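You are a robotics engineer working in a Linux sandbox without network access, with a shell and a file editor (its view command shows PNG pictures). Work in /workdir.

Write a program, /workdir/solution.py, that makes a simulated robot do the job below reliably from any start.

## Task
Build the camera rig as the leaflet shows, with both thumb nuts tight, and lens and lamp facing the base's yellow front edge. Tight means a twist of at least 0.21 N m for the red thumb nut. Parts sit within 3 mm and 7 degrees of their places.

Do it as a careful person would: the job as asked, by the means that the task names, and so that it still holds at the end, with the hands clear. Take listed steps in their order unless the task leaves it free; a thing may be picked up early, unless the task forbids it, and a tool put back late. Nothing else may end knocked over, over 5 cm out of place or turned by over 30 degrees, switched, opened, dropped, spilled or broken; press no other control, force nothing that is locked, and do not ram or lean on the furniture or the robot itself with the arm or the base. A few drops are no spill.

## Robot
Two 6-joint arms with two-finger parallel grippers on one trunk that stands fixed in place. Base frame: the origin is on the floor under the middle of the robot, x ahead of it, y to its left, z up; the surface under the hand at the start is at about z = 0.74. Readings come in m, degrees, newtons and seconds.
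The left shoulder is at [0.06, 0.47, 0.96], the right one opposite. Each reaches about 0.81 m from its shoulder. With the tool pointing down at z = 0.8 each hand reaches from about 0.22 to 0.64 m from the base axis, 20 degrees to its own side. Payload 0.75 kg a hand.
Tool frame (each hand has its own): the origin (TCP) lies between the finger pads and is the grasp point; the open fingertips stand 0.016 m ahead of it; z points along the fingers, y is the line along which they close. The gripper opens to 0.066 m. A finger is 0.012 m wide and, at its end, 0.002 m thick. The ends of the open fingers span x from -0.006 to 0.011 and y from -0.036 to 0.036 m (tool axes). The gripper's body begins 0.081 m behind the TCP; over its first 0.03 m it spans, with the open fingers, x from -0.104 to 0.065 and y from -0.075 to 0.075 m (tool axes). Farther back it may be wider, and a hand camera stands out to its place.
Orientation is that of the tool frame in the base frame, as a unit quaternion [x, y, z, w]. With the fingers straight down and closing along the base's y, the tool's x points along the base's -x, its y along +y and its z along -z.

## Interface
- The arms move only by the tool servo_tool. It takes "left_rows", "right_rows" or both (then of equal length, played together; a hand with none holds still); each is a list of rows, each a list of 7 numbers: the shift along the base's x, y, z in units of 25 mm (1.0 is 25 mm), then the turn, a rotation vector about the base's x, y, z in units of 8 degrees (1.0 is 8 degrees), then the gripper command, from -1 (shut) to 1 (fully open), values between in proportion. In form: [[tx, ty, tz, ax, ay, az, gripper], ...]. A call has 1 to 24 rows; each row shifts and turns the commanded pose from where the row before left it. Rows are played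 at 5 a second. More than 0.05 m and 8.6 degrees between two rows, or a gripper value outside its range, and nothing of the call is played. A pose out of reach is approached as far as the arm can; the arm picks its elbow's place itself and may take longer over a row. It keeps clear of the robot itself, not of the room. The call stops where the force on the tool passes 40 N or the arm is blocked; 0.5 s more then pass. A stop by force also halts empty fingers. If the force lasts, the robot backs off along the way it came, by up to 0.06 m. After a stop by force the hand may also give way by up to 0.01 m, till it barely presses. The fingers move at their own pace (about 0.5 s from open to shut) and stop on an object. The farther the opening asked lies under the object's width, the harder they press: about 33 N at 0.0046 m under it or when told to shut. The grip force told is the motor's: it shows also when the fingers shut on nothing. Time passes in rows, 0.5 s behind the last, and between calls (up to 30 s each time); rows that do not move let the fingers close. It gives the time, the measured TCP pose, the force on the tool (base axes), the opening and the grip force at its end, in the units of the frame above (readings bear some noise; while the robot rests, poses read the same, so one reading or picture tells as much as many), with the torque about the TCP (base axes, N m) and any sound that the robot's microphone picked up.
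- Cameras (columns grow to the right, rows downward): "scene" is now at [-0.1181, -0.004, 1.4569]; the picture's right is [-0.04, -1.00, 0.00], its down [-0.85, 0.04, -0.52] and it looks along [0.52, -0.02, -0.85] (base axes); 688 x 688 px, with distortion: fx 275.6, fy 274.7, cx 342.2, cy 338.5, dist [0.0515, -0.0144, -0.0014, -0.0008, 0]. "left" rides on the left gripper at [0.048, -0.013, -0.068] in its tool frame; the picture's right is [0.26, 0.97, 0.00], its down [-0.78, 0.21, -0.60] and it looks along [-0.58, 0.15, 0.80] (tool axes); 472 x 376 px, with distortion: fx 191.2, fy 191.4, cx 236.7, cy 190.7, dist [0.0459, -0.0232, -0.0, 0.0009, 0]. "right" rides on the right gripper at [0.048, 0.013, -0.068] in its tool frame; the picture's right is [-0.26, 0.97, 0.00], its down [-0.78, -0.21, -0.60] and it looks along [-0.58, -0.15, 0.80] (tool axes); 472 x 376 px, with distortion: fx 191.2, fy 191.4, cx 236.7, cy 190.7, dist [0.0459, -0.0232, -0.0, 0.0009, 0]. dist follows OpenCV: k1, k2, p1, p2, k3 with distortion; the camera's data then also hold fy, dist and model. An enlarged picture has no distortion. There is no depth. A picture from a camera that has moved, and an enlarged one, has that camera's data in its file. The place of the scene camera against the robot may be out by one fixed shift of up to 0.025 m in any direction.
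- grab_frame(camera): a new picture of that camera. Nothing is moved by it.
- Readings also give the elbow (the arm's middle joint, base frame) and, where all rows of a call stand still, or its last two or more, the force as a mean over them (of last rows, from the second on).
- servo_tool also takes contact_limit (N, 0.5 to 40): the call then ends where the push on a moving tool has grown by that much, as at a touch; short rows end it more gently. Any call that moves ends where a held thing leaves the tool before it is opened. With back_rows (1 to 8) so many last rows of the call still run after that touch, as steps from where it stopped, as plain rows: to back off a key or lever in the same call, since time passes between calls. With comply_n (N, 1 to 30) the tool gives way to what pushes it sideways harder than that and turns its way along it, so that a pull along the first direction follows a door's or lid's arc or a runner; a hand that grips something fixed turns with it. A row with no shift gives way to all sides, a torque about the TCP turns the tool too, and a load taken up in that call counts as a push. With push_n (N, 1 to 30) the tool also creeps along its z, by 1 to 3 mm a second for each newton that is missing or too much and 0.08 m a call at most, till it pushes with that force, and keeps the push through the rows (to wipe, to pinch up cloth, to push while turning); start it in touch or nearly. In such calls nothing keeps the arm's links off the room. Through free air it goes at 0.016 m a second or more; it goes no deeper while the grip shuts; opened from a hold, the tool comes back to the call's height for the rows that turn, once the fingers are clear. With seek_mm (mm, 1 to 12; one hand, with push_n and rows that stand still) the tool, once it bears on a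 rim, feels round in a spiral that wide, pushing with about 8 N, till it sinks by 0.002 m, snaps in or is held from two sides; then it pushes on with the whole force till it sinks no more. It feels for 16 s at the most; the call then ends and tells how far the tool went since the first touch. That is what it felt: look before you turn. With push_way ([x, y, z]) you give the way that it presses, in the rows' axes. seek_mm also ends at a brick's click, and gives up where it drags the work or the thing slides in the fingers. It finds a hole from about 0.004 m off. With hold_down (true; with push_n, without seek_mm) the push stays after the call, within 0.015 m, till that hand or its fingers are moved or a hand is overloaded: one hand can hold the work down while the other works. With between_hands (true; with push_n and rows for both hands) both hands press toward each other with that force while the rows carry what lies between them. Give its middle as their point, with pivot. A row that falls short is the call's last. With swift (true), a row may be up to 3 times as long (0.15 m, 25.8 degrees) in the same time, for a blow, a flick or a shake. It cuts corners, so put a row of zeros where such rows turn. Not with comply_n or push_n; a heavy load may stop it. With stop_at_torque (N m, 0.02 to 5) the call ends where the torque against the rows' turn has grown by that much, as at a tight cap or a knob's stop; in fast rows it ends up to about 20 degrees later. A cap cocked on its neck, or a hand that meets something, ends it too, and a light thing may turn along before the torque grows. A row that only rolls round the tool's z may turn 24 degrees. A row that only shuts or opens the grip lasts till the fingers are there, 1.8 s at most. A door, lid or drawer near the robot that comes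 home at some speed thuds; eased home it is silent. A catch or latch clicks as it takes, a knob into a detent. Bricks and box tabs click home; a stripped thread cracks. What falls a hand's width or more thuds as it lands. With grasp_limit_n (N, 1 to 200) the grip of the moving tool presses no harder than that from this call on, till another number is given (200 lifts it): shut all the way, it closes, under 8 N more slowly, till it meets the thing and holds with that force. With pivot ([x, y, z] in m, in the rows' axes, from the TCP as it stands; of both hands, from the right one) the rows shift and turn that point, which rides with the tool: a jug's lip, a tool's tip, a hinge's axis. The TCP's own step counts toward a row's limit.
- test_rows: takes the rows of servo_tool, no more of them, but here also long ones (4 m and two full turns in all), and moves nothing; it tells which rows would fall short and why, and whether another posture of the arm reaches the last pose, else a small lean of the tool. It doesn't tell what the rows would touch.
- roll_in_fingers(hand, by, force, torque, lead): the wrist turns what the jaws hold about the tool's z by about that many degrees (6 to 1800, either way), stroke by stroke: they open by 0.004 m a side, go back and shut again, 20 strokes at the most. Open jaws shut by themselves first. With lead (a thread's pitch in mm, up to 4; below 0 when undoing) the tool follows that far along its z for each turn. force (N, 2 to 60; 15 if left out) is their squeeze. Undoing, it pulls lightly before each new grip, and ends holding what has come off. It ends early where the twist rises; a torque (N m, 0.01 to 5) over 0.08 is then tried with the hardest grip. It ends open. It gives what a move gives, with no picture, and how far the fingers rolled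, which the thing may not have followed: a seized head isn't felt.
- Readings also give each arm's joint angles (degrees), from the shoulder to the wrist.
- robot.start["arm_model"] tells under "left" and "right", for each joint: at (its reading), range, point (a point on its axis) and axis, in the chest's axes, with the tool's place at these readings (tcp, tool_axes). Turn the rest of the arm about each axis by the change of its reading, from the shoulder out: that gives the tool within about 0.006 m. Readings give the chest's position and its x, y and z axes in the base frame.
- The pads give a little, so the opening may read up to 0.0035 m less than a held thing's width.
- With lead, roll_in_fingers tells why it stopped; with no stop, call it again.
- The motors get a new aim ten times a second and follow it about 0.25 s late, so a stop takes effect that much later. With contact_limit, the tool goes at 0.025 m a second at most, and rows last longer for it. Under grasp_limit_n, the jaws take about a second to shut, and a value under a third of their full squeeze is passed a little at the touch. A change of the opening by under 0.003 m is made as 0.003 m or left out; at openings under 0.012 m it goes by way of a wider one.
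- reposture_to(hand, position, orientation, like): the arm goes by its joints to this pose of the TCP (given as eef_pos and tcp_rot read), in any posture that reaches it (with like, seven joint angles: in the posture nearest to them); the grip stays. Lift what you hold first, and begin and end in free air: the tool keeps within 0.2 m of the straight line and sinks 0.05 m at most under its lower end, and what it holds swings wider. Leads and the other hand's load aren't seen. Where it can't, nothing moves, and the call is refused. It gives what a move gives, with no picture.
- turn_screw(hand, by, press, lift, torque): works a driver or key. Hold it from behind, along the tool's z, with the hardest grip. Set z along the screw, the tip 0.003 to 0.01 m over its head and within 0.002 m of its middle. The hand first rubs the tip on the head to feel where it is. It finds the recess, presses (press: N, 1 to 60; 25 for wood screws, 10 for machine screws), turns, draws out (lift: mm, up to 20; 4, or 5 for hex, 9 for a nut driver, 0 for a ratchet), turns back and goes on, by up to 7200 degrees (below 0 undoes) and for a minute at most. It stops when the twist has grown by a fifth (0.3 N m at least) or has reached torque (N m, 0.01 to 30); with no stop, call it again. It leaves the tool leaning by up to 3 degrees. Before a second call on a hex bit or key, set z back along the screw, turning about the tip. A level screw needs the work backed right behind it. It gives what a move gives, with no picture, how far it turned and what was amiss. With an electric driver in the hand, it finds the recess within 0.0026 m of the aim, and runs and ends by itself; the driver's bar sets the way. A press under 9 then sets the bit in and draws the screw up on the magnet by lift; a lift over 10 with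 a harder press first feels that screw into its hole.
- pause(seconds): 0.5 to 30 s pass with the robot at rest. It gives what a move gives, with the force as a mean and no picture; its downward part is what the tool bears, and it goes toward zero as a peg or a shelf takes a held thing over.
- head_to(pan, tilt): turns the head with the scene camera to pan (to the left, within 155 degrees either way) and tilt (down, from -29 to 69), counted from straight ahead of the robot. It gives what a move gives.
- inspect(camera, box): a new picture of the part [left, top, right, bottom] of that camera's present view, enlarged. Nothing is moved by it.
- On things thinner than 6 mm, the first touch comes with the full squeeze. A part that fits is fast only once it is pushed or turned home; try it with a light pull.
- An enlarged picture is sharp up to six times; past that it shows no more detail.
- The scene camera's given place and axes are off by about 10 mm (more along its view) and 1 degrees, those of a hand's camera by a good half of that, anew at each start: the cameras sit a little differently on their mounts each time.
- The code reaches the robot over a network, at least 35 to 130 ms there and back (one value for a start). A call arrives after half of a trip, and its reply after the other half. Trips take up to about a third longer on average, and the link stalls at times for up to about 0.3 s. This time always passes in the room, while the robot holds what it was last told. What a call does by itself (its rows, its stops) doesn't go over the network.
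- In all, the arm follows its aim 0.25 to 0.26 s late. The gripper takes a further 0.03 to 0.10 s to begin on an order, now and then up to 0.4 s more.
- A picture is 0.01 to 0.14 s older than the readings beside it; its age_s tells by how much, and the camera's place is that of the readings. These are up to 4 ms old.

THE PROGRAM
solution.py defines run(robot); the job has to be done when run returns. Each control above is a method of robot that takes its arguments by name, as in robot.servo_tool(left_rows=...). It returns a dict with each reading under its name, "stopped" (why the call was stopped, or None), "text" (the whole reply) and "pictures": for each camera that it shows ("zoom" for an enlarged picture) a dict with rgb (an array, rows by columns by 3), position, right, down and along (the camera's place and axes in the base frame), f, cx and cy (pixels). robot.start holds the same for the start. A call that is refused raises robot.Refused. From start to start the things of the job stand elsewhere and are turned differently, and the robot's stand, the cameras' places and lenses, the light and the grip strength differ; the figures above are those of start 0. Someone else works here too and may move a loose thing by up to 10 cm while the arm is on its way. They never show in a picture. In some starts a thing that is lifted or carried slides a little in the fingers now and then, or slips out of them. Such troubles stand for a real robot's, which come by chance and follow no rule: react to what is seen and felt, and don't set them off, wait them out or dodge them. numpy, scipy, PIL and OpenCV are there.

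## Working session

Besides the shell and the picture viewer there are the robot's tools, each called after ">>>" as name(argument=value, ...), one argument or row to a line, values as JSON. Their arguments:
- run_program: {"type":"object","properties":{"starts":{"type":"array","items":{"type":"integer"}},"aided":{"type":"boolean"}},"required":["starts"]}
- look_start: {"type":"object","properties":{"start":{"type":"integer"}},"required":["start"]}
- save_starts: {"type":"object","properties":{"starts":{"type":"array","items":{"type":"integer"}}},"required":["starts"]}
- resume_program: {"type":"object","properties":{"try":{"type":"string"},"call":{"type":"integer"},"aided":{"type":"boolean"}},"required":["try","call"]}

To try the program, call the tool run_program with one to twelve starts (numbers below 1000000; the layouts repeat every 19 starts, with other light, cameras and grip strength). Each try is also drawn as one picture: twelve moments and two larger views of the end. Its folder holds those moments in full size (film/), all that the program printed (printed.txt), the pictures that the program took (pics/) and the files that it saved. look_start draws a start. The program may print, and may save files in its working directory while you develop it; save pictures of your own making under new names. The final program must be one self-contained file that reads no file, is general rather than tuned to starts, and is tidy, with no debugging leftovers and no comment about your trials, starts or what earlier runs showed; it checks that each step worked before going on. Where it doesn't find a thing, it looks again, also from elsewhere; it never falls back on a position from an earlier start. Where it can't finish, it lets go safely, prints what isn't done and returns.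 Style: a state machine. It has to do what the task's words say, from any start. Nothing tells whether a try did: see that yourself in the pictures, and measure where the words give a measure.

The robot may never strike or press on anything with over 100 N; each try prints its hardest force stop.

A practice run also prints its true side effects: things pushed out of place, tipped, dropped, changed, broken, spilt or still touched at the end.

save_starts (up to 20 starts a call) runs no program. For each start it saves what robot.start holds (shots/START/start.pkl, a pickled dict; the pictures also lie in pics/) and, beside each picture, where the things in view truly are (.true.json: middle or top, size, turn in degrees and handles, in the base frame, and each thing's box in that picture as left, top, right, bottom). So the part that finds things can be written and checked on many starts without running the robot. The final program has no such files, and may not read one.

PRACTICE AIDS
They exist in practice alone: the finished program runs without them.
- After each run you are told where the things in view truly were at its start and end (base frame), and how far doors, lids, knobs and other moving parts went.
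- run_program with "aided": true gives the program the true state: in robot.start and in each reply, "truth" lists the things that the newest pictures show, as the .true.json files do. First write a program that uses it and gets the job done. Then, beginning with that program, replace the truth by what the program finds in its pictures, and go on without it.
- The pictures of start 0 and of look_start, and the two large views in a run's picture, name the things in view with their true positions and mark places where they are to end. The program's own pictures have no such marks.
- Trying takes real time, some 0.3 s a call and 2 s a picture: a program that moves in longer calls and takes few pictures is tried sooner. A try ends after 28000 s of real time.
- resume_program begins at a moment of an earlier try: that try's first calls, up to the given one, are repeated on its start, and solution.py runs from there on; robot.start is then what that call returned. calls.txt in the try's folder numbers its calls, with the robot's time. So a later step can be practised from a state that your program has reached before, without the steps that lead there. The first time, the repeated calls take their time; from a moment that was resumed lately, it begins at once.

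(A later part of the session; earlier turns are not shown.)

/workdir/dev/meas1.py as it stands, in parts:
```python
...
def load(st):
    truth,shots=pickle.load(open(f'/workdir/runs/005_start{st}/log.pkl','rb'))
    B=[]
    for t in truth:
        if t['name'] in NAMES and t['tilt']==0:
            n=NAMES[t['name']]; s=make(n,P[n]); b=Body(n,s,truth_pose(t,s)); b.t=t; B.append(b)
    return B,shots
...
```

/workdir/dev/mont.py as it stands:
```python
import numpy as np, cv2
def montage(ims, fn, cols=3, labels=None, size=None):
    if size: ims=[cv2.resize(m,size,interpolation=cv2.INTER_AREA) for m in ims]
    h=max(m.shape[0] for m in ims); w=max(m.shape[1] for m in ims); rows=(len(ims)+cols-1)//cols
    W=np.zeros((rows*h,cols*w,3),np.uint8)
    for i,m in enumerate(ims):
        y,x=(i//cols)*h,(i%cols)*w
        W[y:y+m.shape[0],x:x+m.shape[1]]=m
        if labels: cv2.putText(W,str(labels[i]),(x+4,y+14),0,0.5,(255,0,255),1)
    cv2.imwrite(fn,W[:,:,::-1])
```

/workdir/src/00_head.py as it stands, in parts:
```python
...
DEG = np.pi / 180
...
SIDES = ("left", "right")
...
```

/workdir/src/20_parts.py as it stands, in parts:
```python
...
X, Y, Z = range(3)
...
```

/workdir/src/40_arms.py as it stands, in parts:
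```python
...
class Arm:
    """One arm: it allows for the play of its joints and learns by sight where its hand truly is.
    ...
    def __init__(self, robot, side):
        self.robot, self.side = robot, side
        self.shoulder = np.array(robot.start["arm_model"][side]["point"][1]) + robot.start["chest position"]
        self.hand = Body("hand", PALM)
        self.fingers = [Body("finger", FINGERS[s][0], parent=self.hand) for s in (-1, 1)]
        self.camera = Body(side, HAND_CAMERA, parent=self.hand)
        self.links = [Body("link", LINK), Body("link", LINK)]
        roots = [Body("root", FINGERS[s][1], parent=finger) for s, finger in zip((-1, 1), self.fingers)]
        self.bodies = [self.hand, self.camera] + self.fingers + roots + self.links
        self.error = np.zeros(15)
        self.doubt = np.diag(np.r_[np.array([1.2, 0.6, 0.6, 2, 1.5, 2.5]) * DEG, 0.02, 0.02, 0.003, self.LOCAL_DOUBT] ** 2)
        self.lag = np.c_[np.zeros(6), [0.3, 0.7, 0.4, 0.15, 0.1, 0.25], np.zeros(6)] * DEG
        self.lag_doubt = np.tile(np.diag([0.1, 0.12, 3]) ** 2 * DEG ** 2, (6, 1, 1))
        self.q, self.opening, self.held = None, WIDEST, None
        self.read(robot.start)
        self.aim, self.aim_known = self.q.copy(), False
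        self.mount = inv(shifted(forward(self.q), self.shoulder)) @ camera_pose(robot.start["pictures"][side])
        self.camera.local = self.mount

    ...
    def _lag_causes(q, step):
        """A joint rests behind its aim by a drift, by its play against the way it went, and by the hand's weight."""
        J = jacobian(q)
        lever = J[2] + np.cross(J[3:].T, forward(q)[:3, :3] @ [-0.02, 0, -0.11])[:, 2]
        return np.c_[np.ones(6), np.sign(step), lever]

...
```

>>> run_program(
  starts=[20,21,22,25,26,27,29,31,33,34,35,37],
  aided=true,
)

```text
start 20: the program ran to its end; ended at 83 s after 49 calls; force stops 0; side effects: none; picture: runs/010_start20/film.png
truly, at the start (base frame, m): camera rig base middle [0.464, -0.088, 0.755], turned -15.0 degrees; square post middle [0.536, 0.162, 0.798], turned -90.0 degrees; square post middle [0.536, 0.092, 0.798], turned -90.0 degrees; blue cross bar middle [0.446, 0.237, 0.767], turned 0.0 degrees; camera cradle middle [0.585, -0.303, 0.759], turned 21.0 degrees; small camera middle [0.432, -0.324, 0.783], turned -55.0 degrees; small video lamp middle [0.456, 0.162, 0.783], turned -90.0 degrees; amber lamp filter middle [0.456, 0.097, 0.775], turned -90.0 degrees; stick microphone middle [0.551, -0.426, 0.787], turned -75.0 degrees; yellow windscreen middle [0.466, -0.438, 0.78], turned -75.0 degrees; green battery pack middle [0.368, -0.401, 0.772], turned -87.0 degrees; red thumb nut middle [0.371, 0.162, 0.767], turned -90.0 degrees; red thumb nut middle [0.371, 0.094, 0.767], turned -90.0 degrees; first gear tray middle [0.446, 0.162, 0.75], turned -90.0 degrees; second gear tray middle [0.446, -0.381, 0.75], turned -75.0 degrees
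truly, at the end (base frame, m): camera rig base middle [0.464, -0.088, 0.755], turned -15.0 degrees; square post middle [0.536, 0.162, 0.798], turned -90.0 degrees; square post middle [0.536, 0.092, 0.798], turned -90.0 degrees; blue cross bar middle [0.446, 0.237, 0.767], turned 0.0 degrees; camera cradle middle [0.585, -0.303, 0.759], turned 21.0 degrees; small camera middle [0.432, -0.324, 0.783], turned -55.0 degrees; small video lamp middle [0.456, 0.162, 0.783], turned -90.0 degrees; amber lamp filter middle [0.456, 0.097, 0.775], turned -90.0 degrees; stick microphone middle [0.551, -0.426, 0.787], turned -75.0 degrees; yellow windscreen middle [0.466, -0.438, 0.78], turned -75.0 degrees; green battery pack middle [0.368, -0.401, 0.772], turned -87.0 degrees; red thumb nut middle [0.371, 0.162, 0.767], turned -90.0 degrees; red thumb nut middle [0.371, 0.094, 0.767], turned -90.0 degrees; letter z block middle [0.532, 0.547, 0.753], turned -170.0 degrees

start 21: the program ran to its end; ended at 87 s after 49 calls; force stops 0; side effects: none; picture: runs/010_start21/film.png
truly, at the start (base frame, m): camera rig base middle [0.522, -0.005, 0.755], turned -93.0 degrees; square post middle [0.584, 0.264, 0.798], turned -92.0 degrees; square post middle [0.581, 0.194, 0.798], turned -92.0 degrees; blue cross bar middle [0.496, 0.342, 0.767], turned -2.0 degrees; camera cradle middle [0.605, -0.17, 0.754], turned 153.0 degrees; small camera middle [0.505, -0.242, 0.783], turned -87.0 degrees; small video lamp middle [0.504, 0.266, 0.783], turned -92.0 degrees; amber lamp filter middle [0.502, 0.201, 0.775], turned -92.0 degrees; stick microphone middle [0.434, -0.461, 0.751], turned 163.0 degrees; yellow windscreen middle [0.474, -0.357, 0.78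], turned -107.0 degrees; green battery pack middle [0.41, -0.274, 0.772], turned -119.0 degrees; red thumb nut middle [0.419, 0.269, 0.767], turned -92.0 degrees; red thumb nut middle [0.417, 0.201, 0.767], turned -92.0 degrees; first gear tray middle [0.494, 0.267, 0.75], turned -92.0 degrees; second gear tray middle [0.487, -0.298, 0.75], turned -107.0 degrees; letter p block middle [0.582, 0.533, 0.753], turned -98.0 degrees
truly, at the end (base frame, m): camera rig base middle [0.522, -0.005, 0.755], turned -93.0 degrees; square post middle [0.584, 0.264, 0.798], turned -92.0 degrees; square post middle [0.581, 0.194, 0.798], turned -92.0 degrees; blue cross bar middle [0.496, 0.342, 0.767], turned -2.0 degrees; camera cradle middle [0.605, -0.17, 0.754], turned 153.0 degrees; small camera middle [0.505, -0.242, 0.783], turned -87.0 degrees; small video lamp middle [0.504, 0.266, 0.783], turned -92.0 degrees; amber lamp filter middle [0.502, 0.201, 0.775], turned -92.0 degrees; stick microphone middle [0.434, -0.461, 0.751], turned 163.0 degrees; yellow windscreen middle [0.474, -0.357, 0.78], turned -107.0 degrees; green battery pack middle [0.41, -0.274, 0.772], turned -119.0 degrees; red thumb nut middle [0.419, 0.269, 0.767], turned -92.0 degrees; red thumb nut middle [0.417, 0.201, 0.767], turned -92.0 degrees

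start 22: the program ran to its end; ended at 84 s after 49 calls; force stops 0; side effects: none; picture: runs/010_start22/film.png
truly, at the start (base frame, m): camera rig base middle [0.532, 0.03, 0.755], turned -162.0 degrees; square post middle [0.626, 0.329, 0.798], turned -81.0 degrees; square post middle [0.637, 0.26, 0.798], turned -81.0 degrees; blue cross bar middle [0.525, 0.389, 0.767], turned 9.0 degrees; camera cradle middle [0.697, -0.189, 0.758], turned -125.0 degrees; small camera middle [0.513, -0.183, 0.783], turned -62.0 degrees; small video lamp middle [0.547, 0.317, 0.783], turned -81.0 degrees; amber lamp filter middle [0.557, 0.252, 0.775], turned -81.0 degrees; stick microphone middle [0.536, -0.406, 0.751], turned 6.0 degrees; yellow windscreen middle [0.534, -0.299, 0.78], turned -82.0 degrees; green battery pack middle [0.442, -0.253, 0.772], turned -94.0 degrees; red thumb nut middle [0.463, 0.304, 0.767], turned -81.0 degrees; red thumb nut middle [0.473, 0.236, 0.767], turned -81.0 degrees; second gear tray middle [0.521, -0.241, 0.75], turned -81.0 degrees; first gear tray middle [0.537, 0.315, 0.75], turned -81.0 degrees
truly, at the end (base frame, m): camera rig base middle [0.532, 0.03, 0.755], turned -162.0 degrees; square post middle [0.626, 0.329, 0.798], turned -81.0 degrees; square post middle [0.637, 0.26, 0.798], turned -81.0 degrees; blue cross bar middle [0.525, 0.389, 0.767], turned 9.0 degrees; camera cradle middle [0.697, -0.189, 0.758], turned -125.0 degrees; small camera middle [0.513, -0.183, 0.783], turned -62.0 degrees; small video lamp middle [0.547, 0.317, 0.783], turned -81.0 degrees; amber lamp filter middle [0.557, 0.252, 0.775], turned -81.0 degrees; stick microphone middle [0.536, -0.406, 0.751],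 turned 6.0 degrees; yellow windscreen middle [0.534, -0.299, 0.78], turned -82.0 degrees; green battery pack middle [0.442, -0.253, 0.772], turned -94.0 degrees; red thumb nut middle [0.463, 0.304, 0.767], turned -81.0 degrees; red thumb nut middle [0.473, 0.236, 0.767], turned -81.0 degrees

start 25: the program ran to its end; ended at 85 s after 49 calls; force stops 0; side effects: none; picture: runs/010_start25/film.png
truly, at the start (base frame, m): camera rig base middle [0.451, -0.106, 0.755], turned -107.0 degrees; square post middle [0.532, 0.184, 0.798], turned -90.0 degrees; square post middle [0.532, 0.114, 0.798], turned -90.0 degrees; blue cross bar middle [0.442, 0.26, 0.767], turned 0.0 degrees; camera cradle middle [0.586, -0.343, 0.754], turned -81.0 degrees; small camera middle [0.405, -0.376, 0.783], turned -63.0 degrees; small video lamp middle [0.452, 0.185, 0.783], turned -90.0 degrees; amber lamp filter middle [0.452, 0.12, 0.775], turned -90.0 degrees; stick microphone middle [0.511, -0.492, 0.787], turned -83.0 degrees; yellow windscreen middle [0.425, -0.493, 0.78], turned -83.0 degrees; green battery pack middle [0.333, -0.444, 0.772], turned -95.0 degrees; red thumb nut middle [0.367, 0.185, 0.767], turned -90.0 degrees; red thumb nut middle [0.367, 0.117, 0.767], turned -90.0 degrees; first gear tray middle [0.442, 0.185, 0.75], turned -90.0 degrees; second gear tray middle [0.412, -0.434, 0.75], turned -83.0 degrees; letter p block middle [0.532, 0.433, 0.753], turned -98.0 degrees
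truly, at the end (base frame, m): camera rig base middle [0.451, -0.106, 0.755], turned -107.0 degrees; square post middle [0.532, 0.184, 0.798], turned -90.0 degrees; square post middle [0.532, 0.114, 0.798], turned -90.0 degrees; blue cross bar middle [0.442, 0.26, 0.767], turned 0.0 degrees; camera cradle middle [0.586, -0.343, 0.754], turned -81.0 degrees; small camera middle [0.405, -0.376, 0.783], turned -63.0 degrees; small video lamp middle [0.452, 0.185, 0.783], turned -90.0 degrees; amber lamp filter middle [0.452, 0.12, 0.775], turned -90.0 degrees; stick microphone middle [0.511, -0.492, 0.787], turned -83.0 degrees; yellow windscreen middle [0.425, -0.493, 0.78], turned -83.0 degrees; green battery pack middle [0.333, -0.444, 0.772], turned -95.0 degrees; red thumb nut middle [0.367, 0.185, 0.767], turned -90.0 degrees; red thumb nut middle [0.367, 0.117, 0.767], turned -90.0 degrees; second gear tray middle [0.412, -0.434, 0.75], turned -83.0 degrees; letter z block middle [0.532, 0.497, 0.753], turned -170.0 degrees

start 26: the program ran to its end; ended at 84 s after 49 calls; force stops 0; side effects: none; picture: runs/010_start26/film.png
truly, at the start (base frame, m): camera rig base middle [0.522, -0.04, 0.755], turned -98.0 degrees; square post middle [0.557, 0.253, 0.798], turned -83.0 degrees; square post middle [0.565, 0.184, 0.798], turned -83.0 degrees; blue cross bar middle [0.459, 0.317, 0.767], turned 7.0 degrees; camera cradle middle [0.353, -0.211, 0.754], turned -5.0 degrees; small camera middle [0.453, -0.32, 0.783], turned -75.0 degrees; small video lamp middle [0.478, 0.243, 0.783], turned -83.0 degrees; amber lamp filter middle [0.485, 0.179, 0.775], turned -83.0 degrees; stick microphone middle [0.531, -0.456, 0.787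], turned -95.0 degrees; yellow windscreen middle [0.447, -0.438, 0.78], turned -95.0 degrees; green battery pack middle [0.367, -0.371, 0.772], turned -107.0 degrees; red thumb nut middle [0.393, 0.233, 0.767], turned -83.0 degrees; red thumb nut middle [0.401, 0.166, 0.767], turned -83.0 degrees; first gear tray middle [0.468, 0.242, 0.75], turned -83.0 degrees
truly, at the end (base frame, m): camera rig base middle [0.522, -0.04, 0.755], turned -98.0 degrees; square post middle [0.557, 0.253, 0.798], turned -83.0 degrees; square post middle [0.565, 0.184, 0.798], turned -83.0 degrees; blue cross bar middle [0.459, 0.317, 0.767], turned 7.0 degrees; camera cradle middle [0.353, -0.211, 0.754], turned -5.0 degrees; small camera middle [0.453, -0.32, 0.783], turned -75.0 degrees; small video lamp middle [0.478, 0.243, 0.783], turned -83.0 degrees; amber lamp filter middle [0.485, 0.179, 0.775], turned -83.0 degrees; stick microphone middle [0.531, -0.456, 0.787], turned -95.0 degrees; yellow windscreen middle [0.447, -0.438, 0.78], turned -95.0 degrees; green battery pack middle [0.367, -0.371, 0.772], turned -107.0 degrees; red thumb nut middle [0.393, 0.233, 0.767], turned -83.0 degrees; red thumb nut middle [0.401, 0.166, 0.767], turned -83.0 degrees

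start 27: the program ran to its end; ended at 85 s after 49 calls; force stops 0; side effects: none; picture: runs/010_start27/film.png
truly, at the start (base frame, m): camera rig base middle [0.458, 0.006, 0.755], turned -72.0 degrees; square post middle [0.538, 0.321, 0.798], turned -85.0 degrees; square post middle [0.545, 0.252, 0.798], turned -85.0 degrees; blue cross bar middle [0.441, 0.387, 0.767], turned 5.0 degrees; camera cradle middle [0.306, -0.14, 0.759], turned -17.0 degrees; small camera middle [0.426, -0.257, 0.783], turned -69.0 degrees; small video lamp middle [0.458, 0.314, 0.783], turned -85.0 degrees; amber lamp filter middle [0.465, 0.249, 0.775], turned -85.0 degrees; stick microphone middle [0.624, -0.434, 0.751], turned -88.0 degrees; yellow windscreen middle [0.431, -0.375, 0.78], turned -89.0 degrees; green battery pack middle [0.346, -0.316, 0.772], turned -101.0 degrees; red thumb nut middle [0.374, 0.306, 0.767], turned -85.0 degrees; red thumb nut middle [0.38, 0.238, 0.767], turned -85.0 degrees; first gear tray middle [0.448, 0.313, 0.75], turned -85.0 degrees; letter p block middle [0.532, 0.533, 0.753], turned -98.0 degrees; letter r block middle [0.594, 0.505, 0.753], turned -176.0 degrees
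truly, at the end (base frame, m): camera rig base middle [0.458, 0.006, 0.755], turned -72.0 degrees; square post middle [0.538, 0.321, 0.798], turned -85.0 degrees; square post middle [0.545, 0.252, 0.798], turned -85.0 degrees; blue cross bar middle [0.441, 0.387, 0.767], turned 5.0 degrees; camera cradle middle [0.306, -0.14, 0.759], turned -17.0 degrees; small camera middle [0.426, -0.257, 0.783], turned -69.0 degrees; small video lamp middle [0.458, 0.314, 0.783], turned -85.0 degrees; amber lamp filter middle [0.465, 0.249, 0.775], turned -85.0 degrees; stick microphone middle [0.624, -0.434, 0.751], turned -88.0 degrees; yellow windscreen middle [0.431, -0.375, 0.78], turned -89.0 degrees; green battery pack middle [0.346, -0.316, 0.772], turned -101.0 degrees; red thumb nut middle [0.374, 0.306, 0.767], turned -85.0 degrees; red thumb nut middle [0.38, 0.238, 0.767], turned -85.0 degrees; letter z block middle [0.532, 0.597, 0.753], turned -170.0 degrees; letter p block middle [0.532, 0.533, 0.753], turned -98.0 degrees

start 29: the program ran to its end; ended at 87 s after 49 calls; force stops 0; side effects: none; picture: runs/010_start29/film.png
truly, at the start (base frame, m): camera rig base middle [0.456, -0.129, 0.755], turned -13.0 degrees; square post middle [0.54, 0.147, 0.798], turned -92.0 degrees; square post middle [0.538, 0.077, 0.798], turned -92.0 degrees; blue cross bar middle [0.453, 0.225, 0.767], turned -2.0 degrees; camera cradle middle [0.563, -0.255, 0.758], turned 94.0 degrees; small camera middle [0.43, -0.345, 0.783], turned -68.0 degrees; small video lamp middle [0.46, 0.15, 0.783], turned -92.0 degrees; amber lamp filter middle [0.458, 0.085, 0.775], turned -92.0 degrees; stick microphone middle [0.584, -0.493, 0.779], turned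 179.0 degrees; yellow windscreen middle [0.438, -0.463, 0.78], turned -88.0 degrees; green battery pack middle [0.351, -0.406, 0.772], turned -100.0 degrees; red thumb nut middle [0.375, 0.153, 0.767], turned -92.0 degrees; red thumb nut middle [0.373, 0.085, 0.767], turned -92.0 degrees; second gear tray middle [0.431, -0.403, 0.75], turned -88.0 degrees; first gear tray middle [0.45, 0.15, 0.75], turned -92.0 degrees; camera rig leaflet middle [0.73, -0.07, 0.873], turned -82.0 degrees
truly, at the end (base frame, m): camera rig base middle [0.456, -0.129, 0.755], turned -13.0 degrees; square post middle [0.54, 0.147, 0.798], turned -92.0 degrees; square post middle [0.538, 0.077, 0.798], turned -92.0 degrees; blue cross bar middle [0.453, 0.225, 0.767], turned -2.0 degrees; camera cradle middle [0.563, -0.255, 0.758], turned 94.0 degrees; small camera middle [0.43, -0.345, 0.783], turned -68.0 degrees; small video lamp middle [0.46, 0.15, 0.783], turned -92.0 degrees; amber lamp filter middle [0.458, 0.085, 0.775], turned -92.0 degrees; stick microphone middle [0.584, -0.493, 0.779], turned 179.0 degrees; yellow windscreen middle [0.438, -0.463, 0.78], turned -88.0 degrees; green battery pack middle [0.351, -0.406, 0.772], turned -100.0 degrees; red thumb nut middle [0.375, 0.153, 0.767], turned -92.0 degrees; red thumb nut middle [0.373, 0.085, 0.767], turned -92.0 degrees; second gear tray middle [0.431, -0.403, 0.75], turned -88.0 degrees; letter z block middle [0.532, 0.497, 0.753], turned -170.0 degrees

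start 31: the program ran to its end; ended at 85 s after 50 calls; force stops 0; side effects: none; picture: runs/010_start31/film.png
truly, at the start (base frame, m): camera rig base middle [0.496, -0.014, 0.755], turned -97.0 degrees; square post middle [0.55, 0.322, 0.798], turned -83.0 degrees; square post middle [0.559, 0.252, 0.798], turned -83.0 degrees; blue cross bar middle [0.452, 0.385, 0.767], turned 7.0 degrees; camera cradle middle [0.621, -0.145, 0.758], turned -76.0 degrees; small camera middle [0.491, -0.242, 0.783], turned -70.0 degrees; small video lamp middle [0.471, 0.312, 0.783], turned -83.0 degrees; amber lamp filter middle [0.479, 0.247, 0.775], turned -83.0 degrees; stick microphone middle [0.601, -0.475, 0.751], turned -5.0 degrees; yellow windscreen middle [0.495, -0.36, 0.78], turned -90.0 degrees; green battery pack middle [0.41, -0.3, 0.772], turned -102.0 degrees; red thumb nut middle [0.386, 0.301, 0.767], turned -83.0 degrees; red thumb nut middle [0.395, 0.234, 0.767], turned -83.0 degrees; first gear tray middle [0.461, 0.31, 0.75], turned -83.0 degrees; second gear tray middle [0.49, -0.3, 0.75], turned -90.0 degrees
truly, at the end (base frame, m): camera rig base middle [0.496, -0.014, 0.755], turned -97.0 degrees; square post middle [0.55, 0.322, 0.798], turned -83.0 degrees; square post middle [0.559, 0.252, 0.798], turned -83.0 degrees; blue cross bar middle [0.452, 0.385, 0.767], turned 7.0 degrees; camera cradle middle [0.621, -0.145, 0.758], turned -76.0 degrees; small camera middle [0.491, -0.242, 0.783], turned -70.0 degrees; small video lamp middle [0.471, 0.312, 0.783], turned -83.0 degrees; amber lamp filter middle [0.479, 0.247, 0.775], turned -83.0 degrees; stick microphone middle [0.601, -0.475, 0.751], turned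 -5.0 degrees; yellow windscreen middle [0.495, -0.36, 0.78], turned -90.0 degrees; green battery pack middle [0.41, -0.3, 0.772], turned -102.0 degrees; red thumb nut middle [0.386, 0.301, 0.767], turned -83.0 degrees; red thumb nut middle [0.395, 0.234, 0.767], turned -83.0 degrees

start 33: the program ran to its end; ended at 85 s after 49 calls; force stops 0; side effects: none; picture: runs/010_start33/film.png
truly, at the start (base frame, m): camera rig base middle [0.435, -0.151, 0.755], turned -92.0 degrees; square post middle [0.543, 0.168, 0.798], turned -88.0 degrees; square post middle [0.546, 0.098, 0.798], turned -88.0 degrees; blue cross bar middle [0.451, 0.24, 0.767], turned 2.0 degrees; camera cradle middle [0.527, -0.341, 0.754], turned 173.0 degrees; small camera middle [0.433, -0.442, 0.783], turned -67.0 degrees; small video lamp middle [0.463, 0.165, 0.783], turned -88.0 degrees; amber lamp filter middle [0.466, 0.1, 0.775], turned -88.0 degrees; stick microphone middle [0.528, -0.566, 0.787], turned -87.0 degrees; yellow windscreen middle [0.443, -0.56, 0.78], turned -87.0 degrees; green battery pack middle [0.355, -0.504, 0.772], turned -99.0 degrees; red thumb nut middle [0.378, 0.162, 0.767], turned -88.0 degrees; red thumb nut middle [0.381, 0.094, 0.767], turned -88.0 degrees; first gear tray middle [0.453, 0.165, 0.75], turned -88.0 degrees; second gear tray middle [0.435, -0.5, 0.75], turned -87.0 degrees
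truly, at the end (base frame, m): camera rig base middle [0.435, -0.151, 0.755], turned -92.0 degrees; square post middle [0.543, 0.168, 0.798], turned -88.0 degrees; square post middle [0.546, 0.098, 0.798], turned -88.0 degrees; blue cross bar middle [0.451, 0.24, 0.767], turned 2.0 degrees; camera cradle middle [0.527, -0.341, 0.754], turned 173.0 degrees; small camera middle [0.433, -0.442, 0.783], turned -67.0 degrees; small video lamp middle [0.463, 0.165, 0.783], turned -88.0 degrees; amber lamp filter middle [0.466, 0.1, 0.775], turned -88.0 degrees; stick microphone middle [0.528, -0.566, 0.787], turned -87.0 degrees; yellow windscreen middle [0.443, -0.56, 0.78], turned -87.0 degrees; green battery pack middle [0.355, -0.504, 0.772], turned -99.0 degrees; red thumb nut middle [0.378, 0.162, 0.767], turned -88.0 degrees; red thumb nut middle [0.381, 0.094, 0.767], turned -88.0 degrees; second gear tray middle [0.435, -0.5, 0.75], turned -87.0 degrees

start 34: the program ran to its end; ended at 87 s after 49 calls; force stops 0; side effects: none; picture: runs/010_start34/film.png
truly, at the start (base frame, m): camera rig base middle [0.524, 0.002, 0.755], turned 136.0 degrees; square post middle [0.557, 0.296, 0.798], turned -83.0 degrees; square post middle [0.566, 0.227, 0.798], turned -83.0 degrees; blue cross bar middle [0.459, 0.359, 0.767], turned 7.0 degrees; camera cradle middle [0.494, -0.434, 0.759], turned 96.0 degrees; small camera middle [0.423, -0.231, 0.783], turned -56.0 degrees; small video lamp middle [0.478, 0.286, 0.783], turned -83.0 degrees; amber lamp filter middle [0.486, 0.222, 0.775], turned -83.0 degrees; stick microphone middle [0.54, -0.335, 0.787], turned -76.0 degrees; yellow windscreen middle [0.455, -0.345, 0.78], turned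 -76.0 degrees; green battery pack middle [0.359, -0.307, 0.772], turned -88.0 degrees; red thumb nut middle [0.394, 0.275, 0.767], turned -83.0 degrees; red thumb nut middle [0.402, 0.208, 0.767], turned -83.0 degrees; second gear tray middle [0.436, -0.288, 0.75], turned -76.0 degrees; first gear tray middle [0.468, 0.285, 0.75], turned -83.0 degrees
truly, at the end (base frame, m): camera rig base middle [0.524, 0.002, 0.755], turned 136.0 degrees; square post middle [0.557, 0.296, 0.798], turned -83.0 degrees; square post middle [0.566, 0.227, 0.798], turned -83.0 degrees; blue cross bar middle [0.459, 0.359, 0.767], turned 7.0 degrees; camera cradle middle [0.494, -0.434, 0.759], turned 96.0 degrees; small camera middle [0.423, -0.231, 0.783], turned -56.0 degrees; small video lamp middle [0.478, 0.286, 0.783], turned -83.0 degrees; amber lamp filter middle [0.486, 0.222, 0.775], turned -83.0 degrees; stick microphone middle [0.54, -0.335, 0.787], turned -76.0 degrees; yellow windscreen middle [0.455, -0.345, 0.78], turned -76.0 degrees; green battery pack middle [0.359, -0.307, 0.772], turned -88.0 degrees; red thumb nut middle [0.394, 0.275, 0.767], turned -83.0 degrees; red thumb nut middle [0.402, 0.208, 0.767], turned -83.0 degrees

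start 35: the program ran to its end; ended at 86 s after 49 calls; force stops 0; side effects: none; picture: runs/010_start35/film.png
truly, at the start (base frame, m): camera rig base middle [0.518, -0.077, 0.755], turned -80.0 degrees; square post middle [0.582, 0.224, 0.798], turned -80.0 degrees; square post middle [0.594, 0.155, 0.798], turned -80.0 degrees; blue cross bar middle [0.481, 0.283, 0.767], turned 10.0 degrees; camera cradle middle [0.667, -0.442, 0.754], turned -99.0 degrees; small camera middle [0.485, -0.299, 0.783], turned -68.0 degrees; small video lamp middle [0.503, 0.211, 0.783], turned -80.0 degrees; amber lamp filter middle [0.514, 0.147, 0.775], turned -80.0 degrees; stick microphone middle [0.579, -0.424, 0.787], turned -88.0 degrees; yellow windscreen middle [0.494, -0.417, 0.78], turned -88.0 degrees; green battery pack middle [0.407, -0.36, 0.772], turned -100.0 degrees; red thumb nut middle [0.419, 0.197, 0.767], turned -80.0 degrees; red thumb nut middle [0.431, 0.13, 0.767], turned -80.0 degrees; first gear tray middle [0.493, 0.209, 0.75], turned -80.0 degrees; second gear tray middle [0.487, -0.357, 0.75], turned -88.0 degrees; letter p block middle [0.582, 0.483, 0.753], turned -98.0 degrees
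truly, at the end (base frame, m): camera rig base middle [0.518, -0.077, 0.755], turned -80.0 degrees; square post middle [0.582, 0.224, 0.798], turned -80.0 degrees; square post middle [0.594, 0.155, 0.798], turned -80.0 degrees; blue cross bar middle [0.481, 0.283, 0.767], turned 10.0 degrees; camera cradle middle [0.667, -0.442, 0.754], turned -99.0 degrees; small camera middle [0.485, -0.299, 0.783], turned -68.0 degrees; small video lamp middle [0.503, 0.211, 0.783], turned -80.0 degrees; amber lamp filter middle [0.514, 0.147, 0.775], turned -80.0 degrees; stick microphone middle [0.579, -0.424, 0.787], turned -88.0 degrees; yellow windscreen middle [0.494, -0.417, 0.78], turned -88.0 degrees; green battery pack middle [0.407, -0.36, 0.772], turned -100.0 degrees; red thumb nut middle [0.419, 0.197, 0.767], turned -80.0 degrees; red thumb nut middle [0.431, 0.13, 0.767], turned -80.0 degrees

start 37: the program ran to its end; ended at 83 s after 49 calls; force stops 0; side effects: none; picture: runs/010_start37/film.png
truly, at the start (base frame, m): camera rig base middle [0.571, -0.084, 0.755], turned -16.0 degrees; square post middle [0.601, 0.174, 0.798], turned -89.0 degrees; square post middle [0.602, 0.104, 0.798], turned -89.0 degrees; blue cross bar middle [0.51, 0.247, 0.767], turned 1.0 degrees; camera cradle middle [0.599, -0.56, 0.754], turned -15.0 degrees; small camera middle [0.541, -0.342, 0.783], turned -70.0 degrees; small video lamp middle [0.521, 0.172, 0.783], turned -89.0 degrees; amber lamp filter middle [0.522, 0.107, 0.775], turned -89.0 degrees; stick microphone middle [0.518, -0.565, 0.751], turned -1.0 degrees; yellow windscreen middle [0.545, -0.46, 0.78], turned -90.0 degrees; green battery pack middle [0.46, -0.4, 0.772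], turned -102.0 degrees; red thumb nut middle [0.436, 0.171, 0.767], turned -89.0 degrees; red thumb nut middle [0.437, 0.103, 0.767], turned -89.0 degrees; first gear tray middle [0.511, 0.172, 0.75], turned -89.0 degrees; second gear tray middle [0.54, -0.4, 0.75], turned -90.0 degrees; letter p block middle [0.632, 0.433, 0.753], turned -98.0 degrees
truly, at the end (base frame, m): camera rig base middle [0.571, -0.084, 0.755], turned -16.0 degrees; square post middle [0.601, 0.174, 0.798], turned -89.0 degrees; square post middle [0.602, 0.104, 0.798], turned -89.0 degrees; blue cross bar middle [0.51, 0.247, 0.767], turned 1.0 degrees; camera cradle middle [0.599, -0.56, 0.754], turned -15.0 degrees; small camera middle [0.541, -0.342, 0.783], turned -70.0 degrees; small video lamp middle [0.521, 0.172, 0.783], turned -89.0 degrees; amber lamp filter middle [0.522, 0.107, 0.775], turned -89.0 degrees; stick microphone middle [0.518, -0.565, 0.751], turned -1.0 degrees; yellow windscreen middle [0.545, -0.46, 0.78], turned -90.0 degrees; green battery pack middle [0.46, -0.4, 0.772], turned -102.0 degrees; red thumb nut middle [0.436, 0.171, 0.767], turned -89.0 degrees; red thumb nut middle [0.437, 0.103, 0.767], turned -89.0 degrees
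```

```bash
cd /workdir; cat runs/010_start20/out.txt; grep -h calib runs/010*/out.txt | awk '{printf "%s ",$3}'; cd dev; python3 - <<'E'
from lib import *
np.set_printoptions(precision=2)
D=[];ims=[]
for f in sorted(glob.glob('../runs/010*/log.pkl')):
    L=pickle.load(open(f,'rb')); D+=[(Arm._lag_causes(q,q-q0),(aim-q)/DEG,np.abs(q-q0)/DEG,side,(q-want)/DEG) for side,q0,want,aim,q,lag,n in L['lag']]
    ims.append(L['views'][0][1][180:420,120:592])
C=np.array([d[0] for d in D]);Y=np.array([d[1] for d in D]);M=np.array([d[2] for d in D]);S=np.array([d[3] for d in D])
for j in range(6):
    for s in SIDES:
        m=(M[:,j]>2)&(S==s); x=np.linalg.lstsq(C[m,j],Y[m,j],rcond=None)[0]; print(j,s,m.sum(),x,'res %.2f'%np.std(Y[m,j]-C[m,j]@x),'lever',C[m,j,2].min().round(2),C[m,j,2].max().round(2))
montage(ims,'../pics/a.png',3)
E
```

```text
sync [-0.01 -0.39 -0.08  0.01  0.03 -0.  ]
sync [-0.01 -0.3  -0.09 -0.01  0.1  -0.  ]
calib left 0.68 [-8.91  5.02  5.5 ] [ 0.01 -0.02  0.14] 0.37355691999999996
swing [ 0.29 -0.45  0.22 -0.3   0.11  0.25]
swing [-0.66 -2.22  1.1  -0.1  -0.17 -0.26]
swing [ 1.33  2.33 -0.79  0.05  0.08  0.86]
swing [-0.11 -2.13 -2.    0.15 -0.33 -0.53]
[[ 0.01 -0.01  0.18  0.06 -0.32 -0.05]
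 [ 0.37  0.4   0.38  0.04  0.06  0.16]
 [ 0.    1.29  2.7   0.25  1.74 -0.  ]]
calib right 0.64 [-1.36 -0.98  8.15] [-0.62 -0.17  0.28] 0.39131454499999996
swing [ 0.69  1.    3.17  0.1  -0.43 -0.01]
swing [-0.83 -0.98 -0.13  0.09  0.11 -0.67]
swing [-0.9   0.46 -1.16 -0.23  0.08  0.67]
swing [ 1.69  0.43 -0.82  0.29 -0.13 -0.56]
[[ 0.23 -0.    0.04 -0.43 -0.22  0.63]
 [ 0.3   0.55  0.57  0.09  0.05  0.14]
 [ 0.    1.74  2.02 -0.1   1.22 -0.  ]]
0.68 0.64 0.66 0.71 0.68 0.66 0.69 0.68 0.68 0.66 0.63 0.74 0.68 0.67 0.68 0.70 0.69 0.65 0.69 0.70 0.69 0.69 0.68 0.72 0 left 84 [-1.09e-02  2.94e-01  3.34e+11] res 0.16 lever -0.0 0.0
0 right 84 [ 1.27e-02  2.95e-01 -6.89e+10] res 0.15 lever -0.0 0.0
1 left 84 [-0.16  0.38  1.53] res 0.15 lever -0.57 -0.3
1 right 84 [-0.37  0.37  1.06] res 0.17 lever -0.58 -0.3
2 left 84 [0.21 0.42 2.38] res 0.23 lever -0.36 -0.28
2 right 84 [-0.32  0.43  0.57] res 0.26 lever -0.36 -0.28
numpy/_core/_methods.py:222: RuntimeWarning: Degrees of freedom <= 0 for slice
  ret = _var(a, axis=axis, dtype=dtype, out=out, ddof=ddof,
numpy/_core/_methods.py:180: RuntimeWarning: invalid value encountered in divide
  arrmean = um.true_divide(arrmean, div, out=arrmean,
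numpy/_core/_methods.py:214: RuntimeWarning: invalid value encountered in scalar divide
  ret = ret.dtype.type(ret / rcount)
Traceback (most recent call last):
  File "<stdin>", line 10, in <module>
ValueError: zero-size array to reduction operation minimum which has no identity
```

View /workdir/pics/a.png

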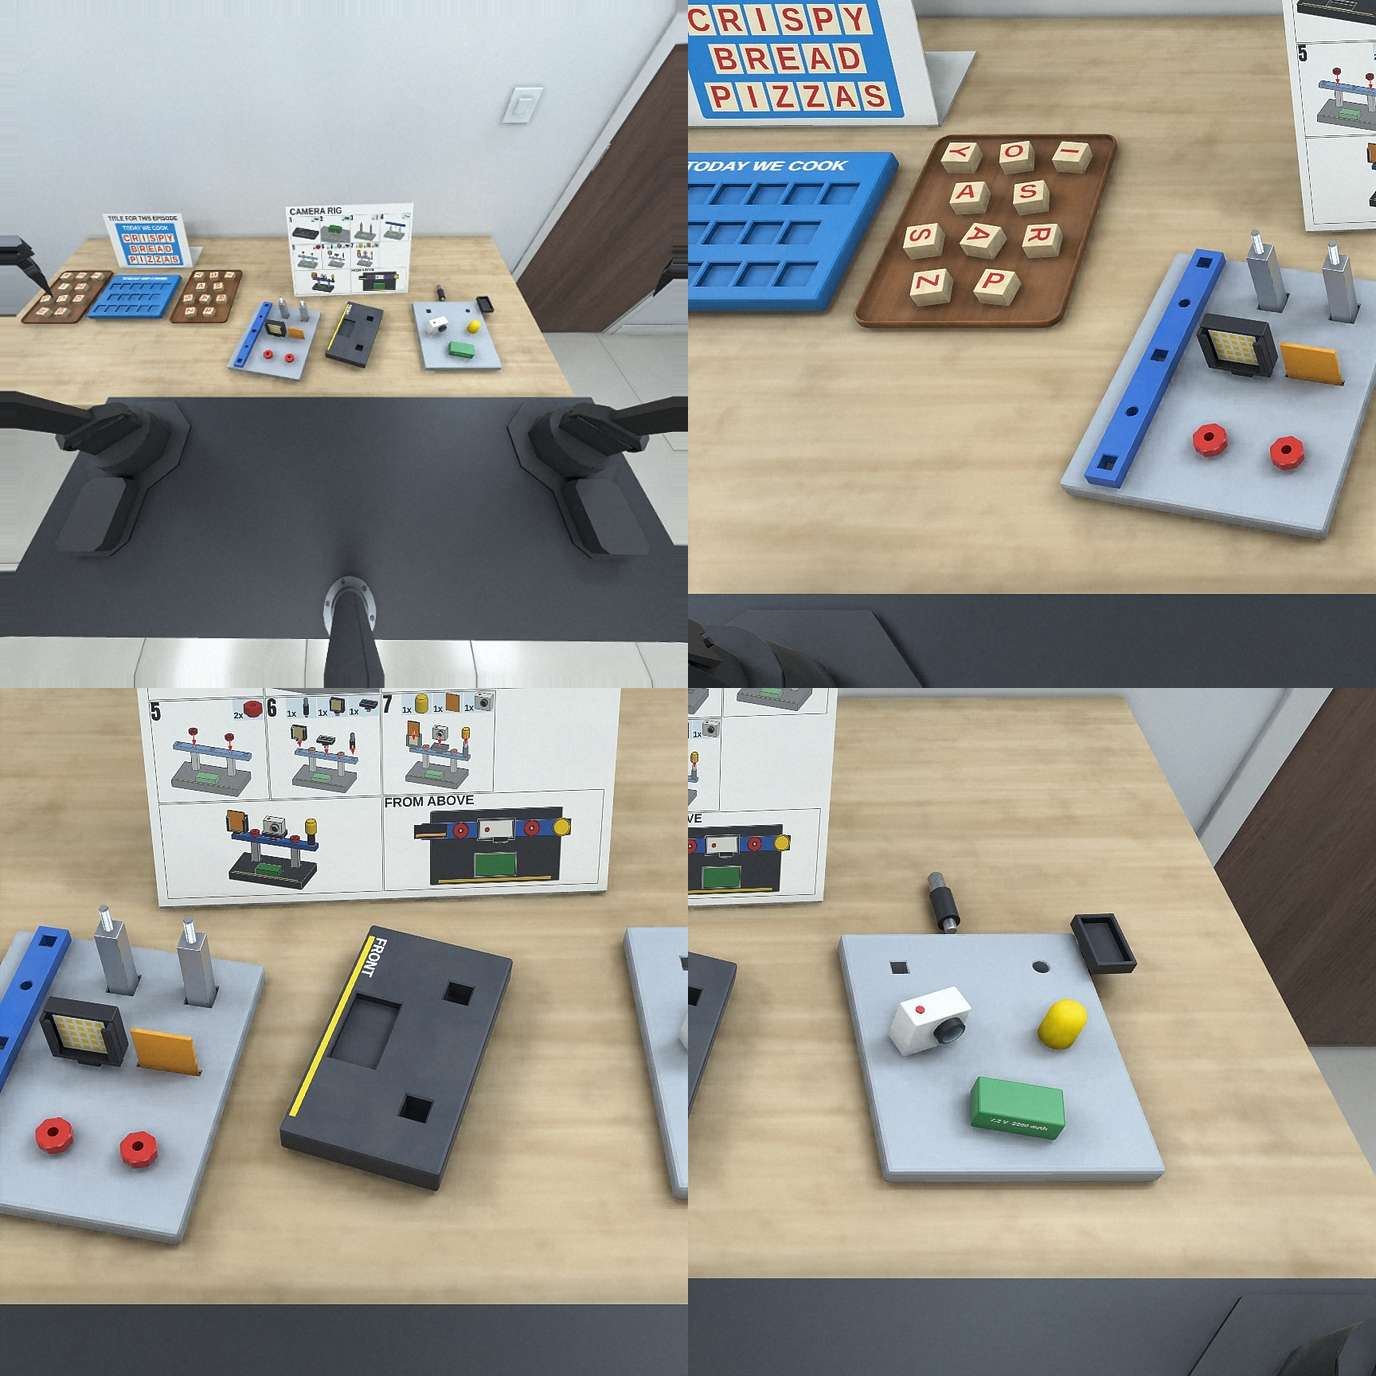

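```bash
cd /workdir/dev; python3 - <<'E'
from lib import *
ims=[]
for f in sorted(glob.glob('../runs/010*/log.pkl')):
    L=pickle.load(open(f,'rb'))
    ims.append(L['views'][0][1][190:410,140:612])
montage(ims,'../pics/a.png',3)
E
sed -i 's/self.lag = np.c_\[np.zeros(6), \[0.3, 0.7, 0.4, 0.15, 0.1, 0.25\], np.zeros(6)\] \* DEG/self.lag = np.c_[np.zeros(6), [0.3, 0.5, 0.45, 0.1, 0.08, 0.2], [0, 1.8, 1.5, 0, 1.5, 0]] * DEG/; s/np.diag(\[0.1, 0.12, 3\])/np.diag([0.1, 0.12, 1.5])/' ../src/40_arms.py
```

```text
(no output)
```

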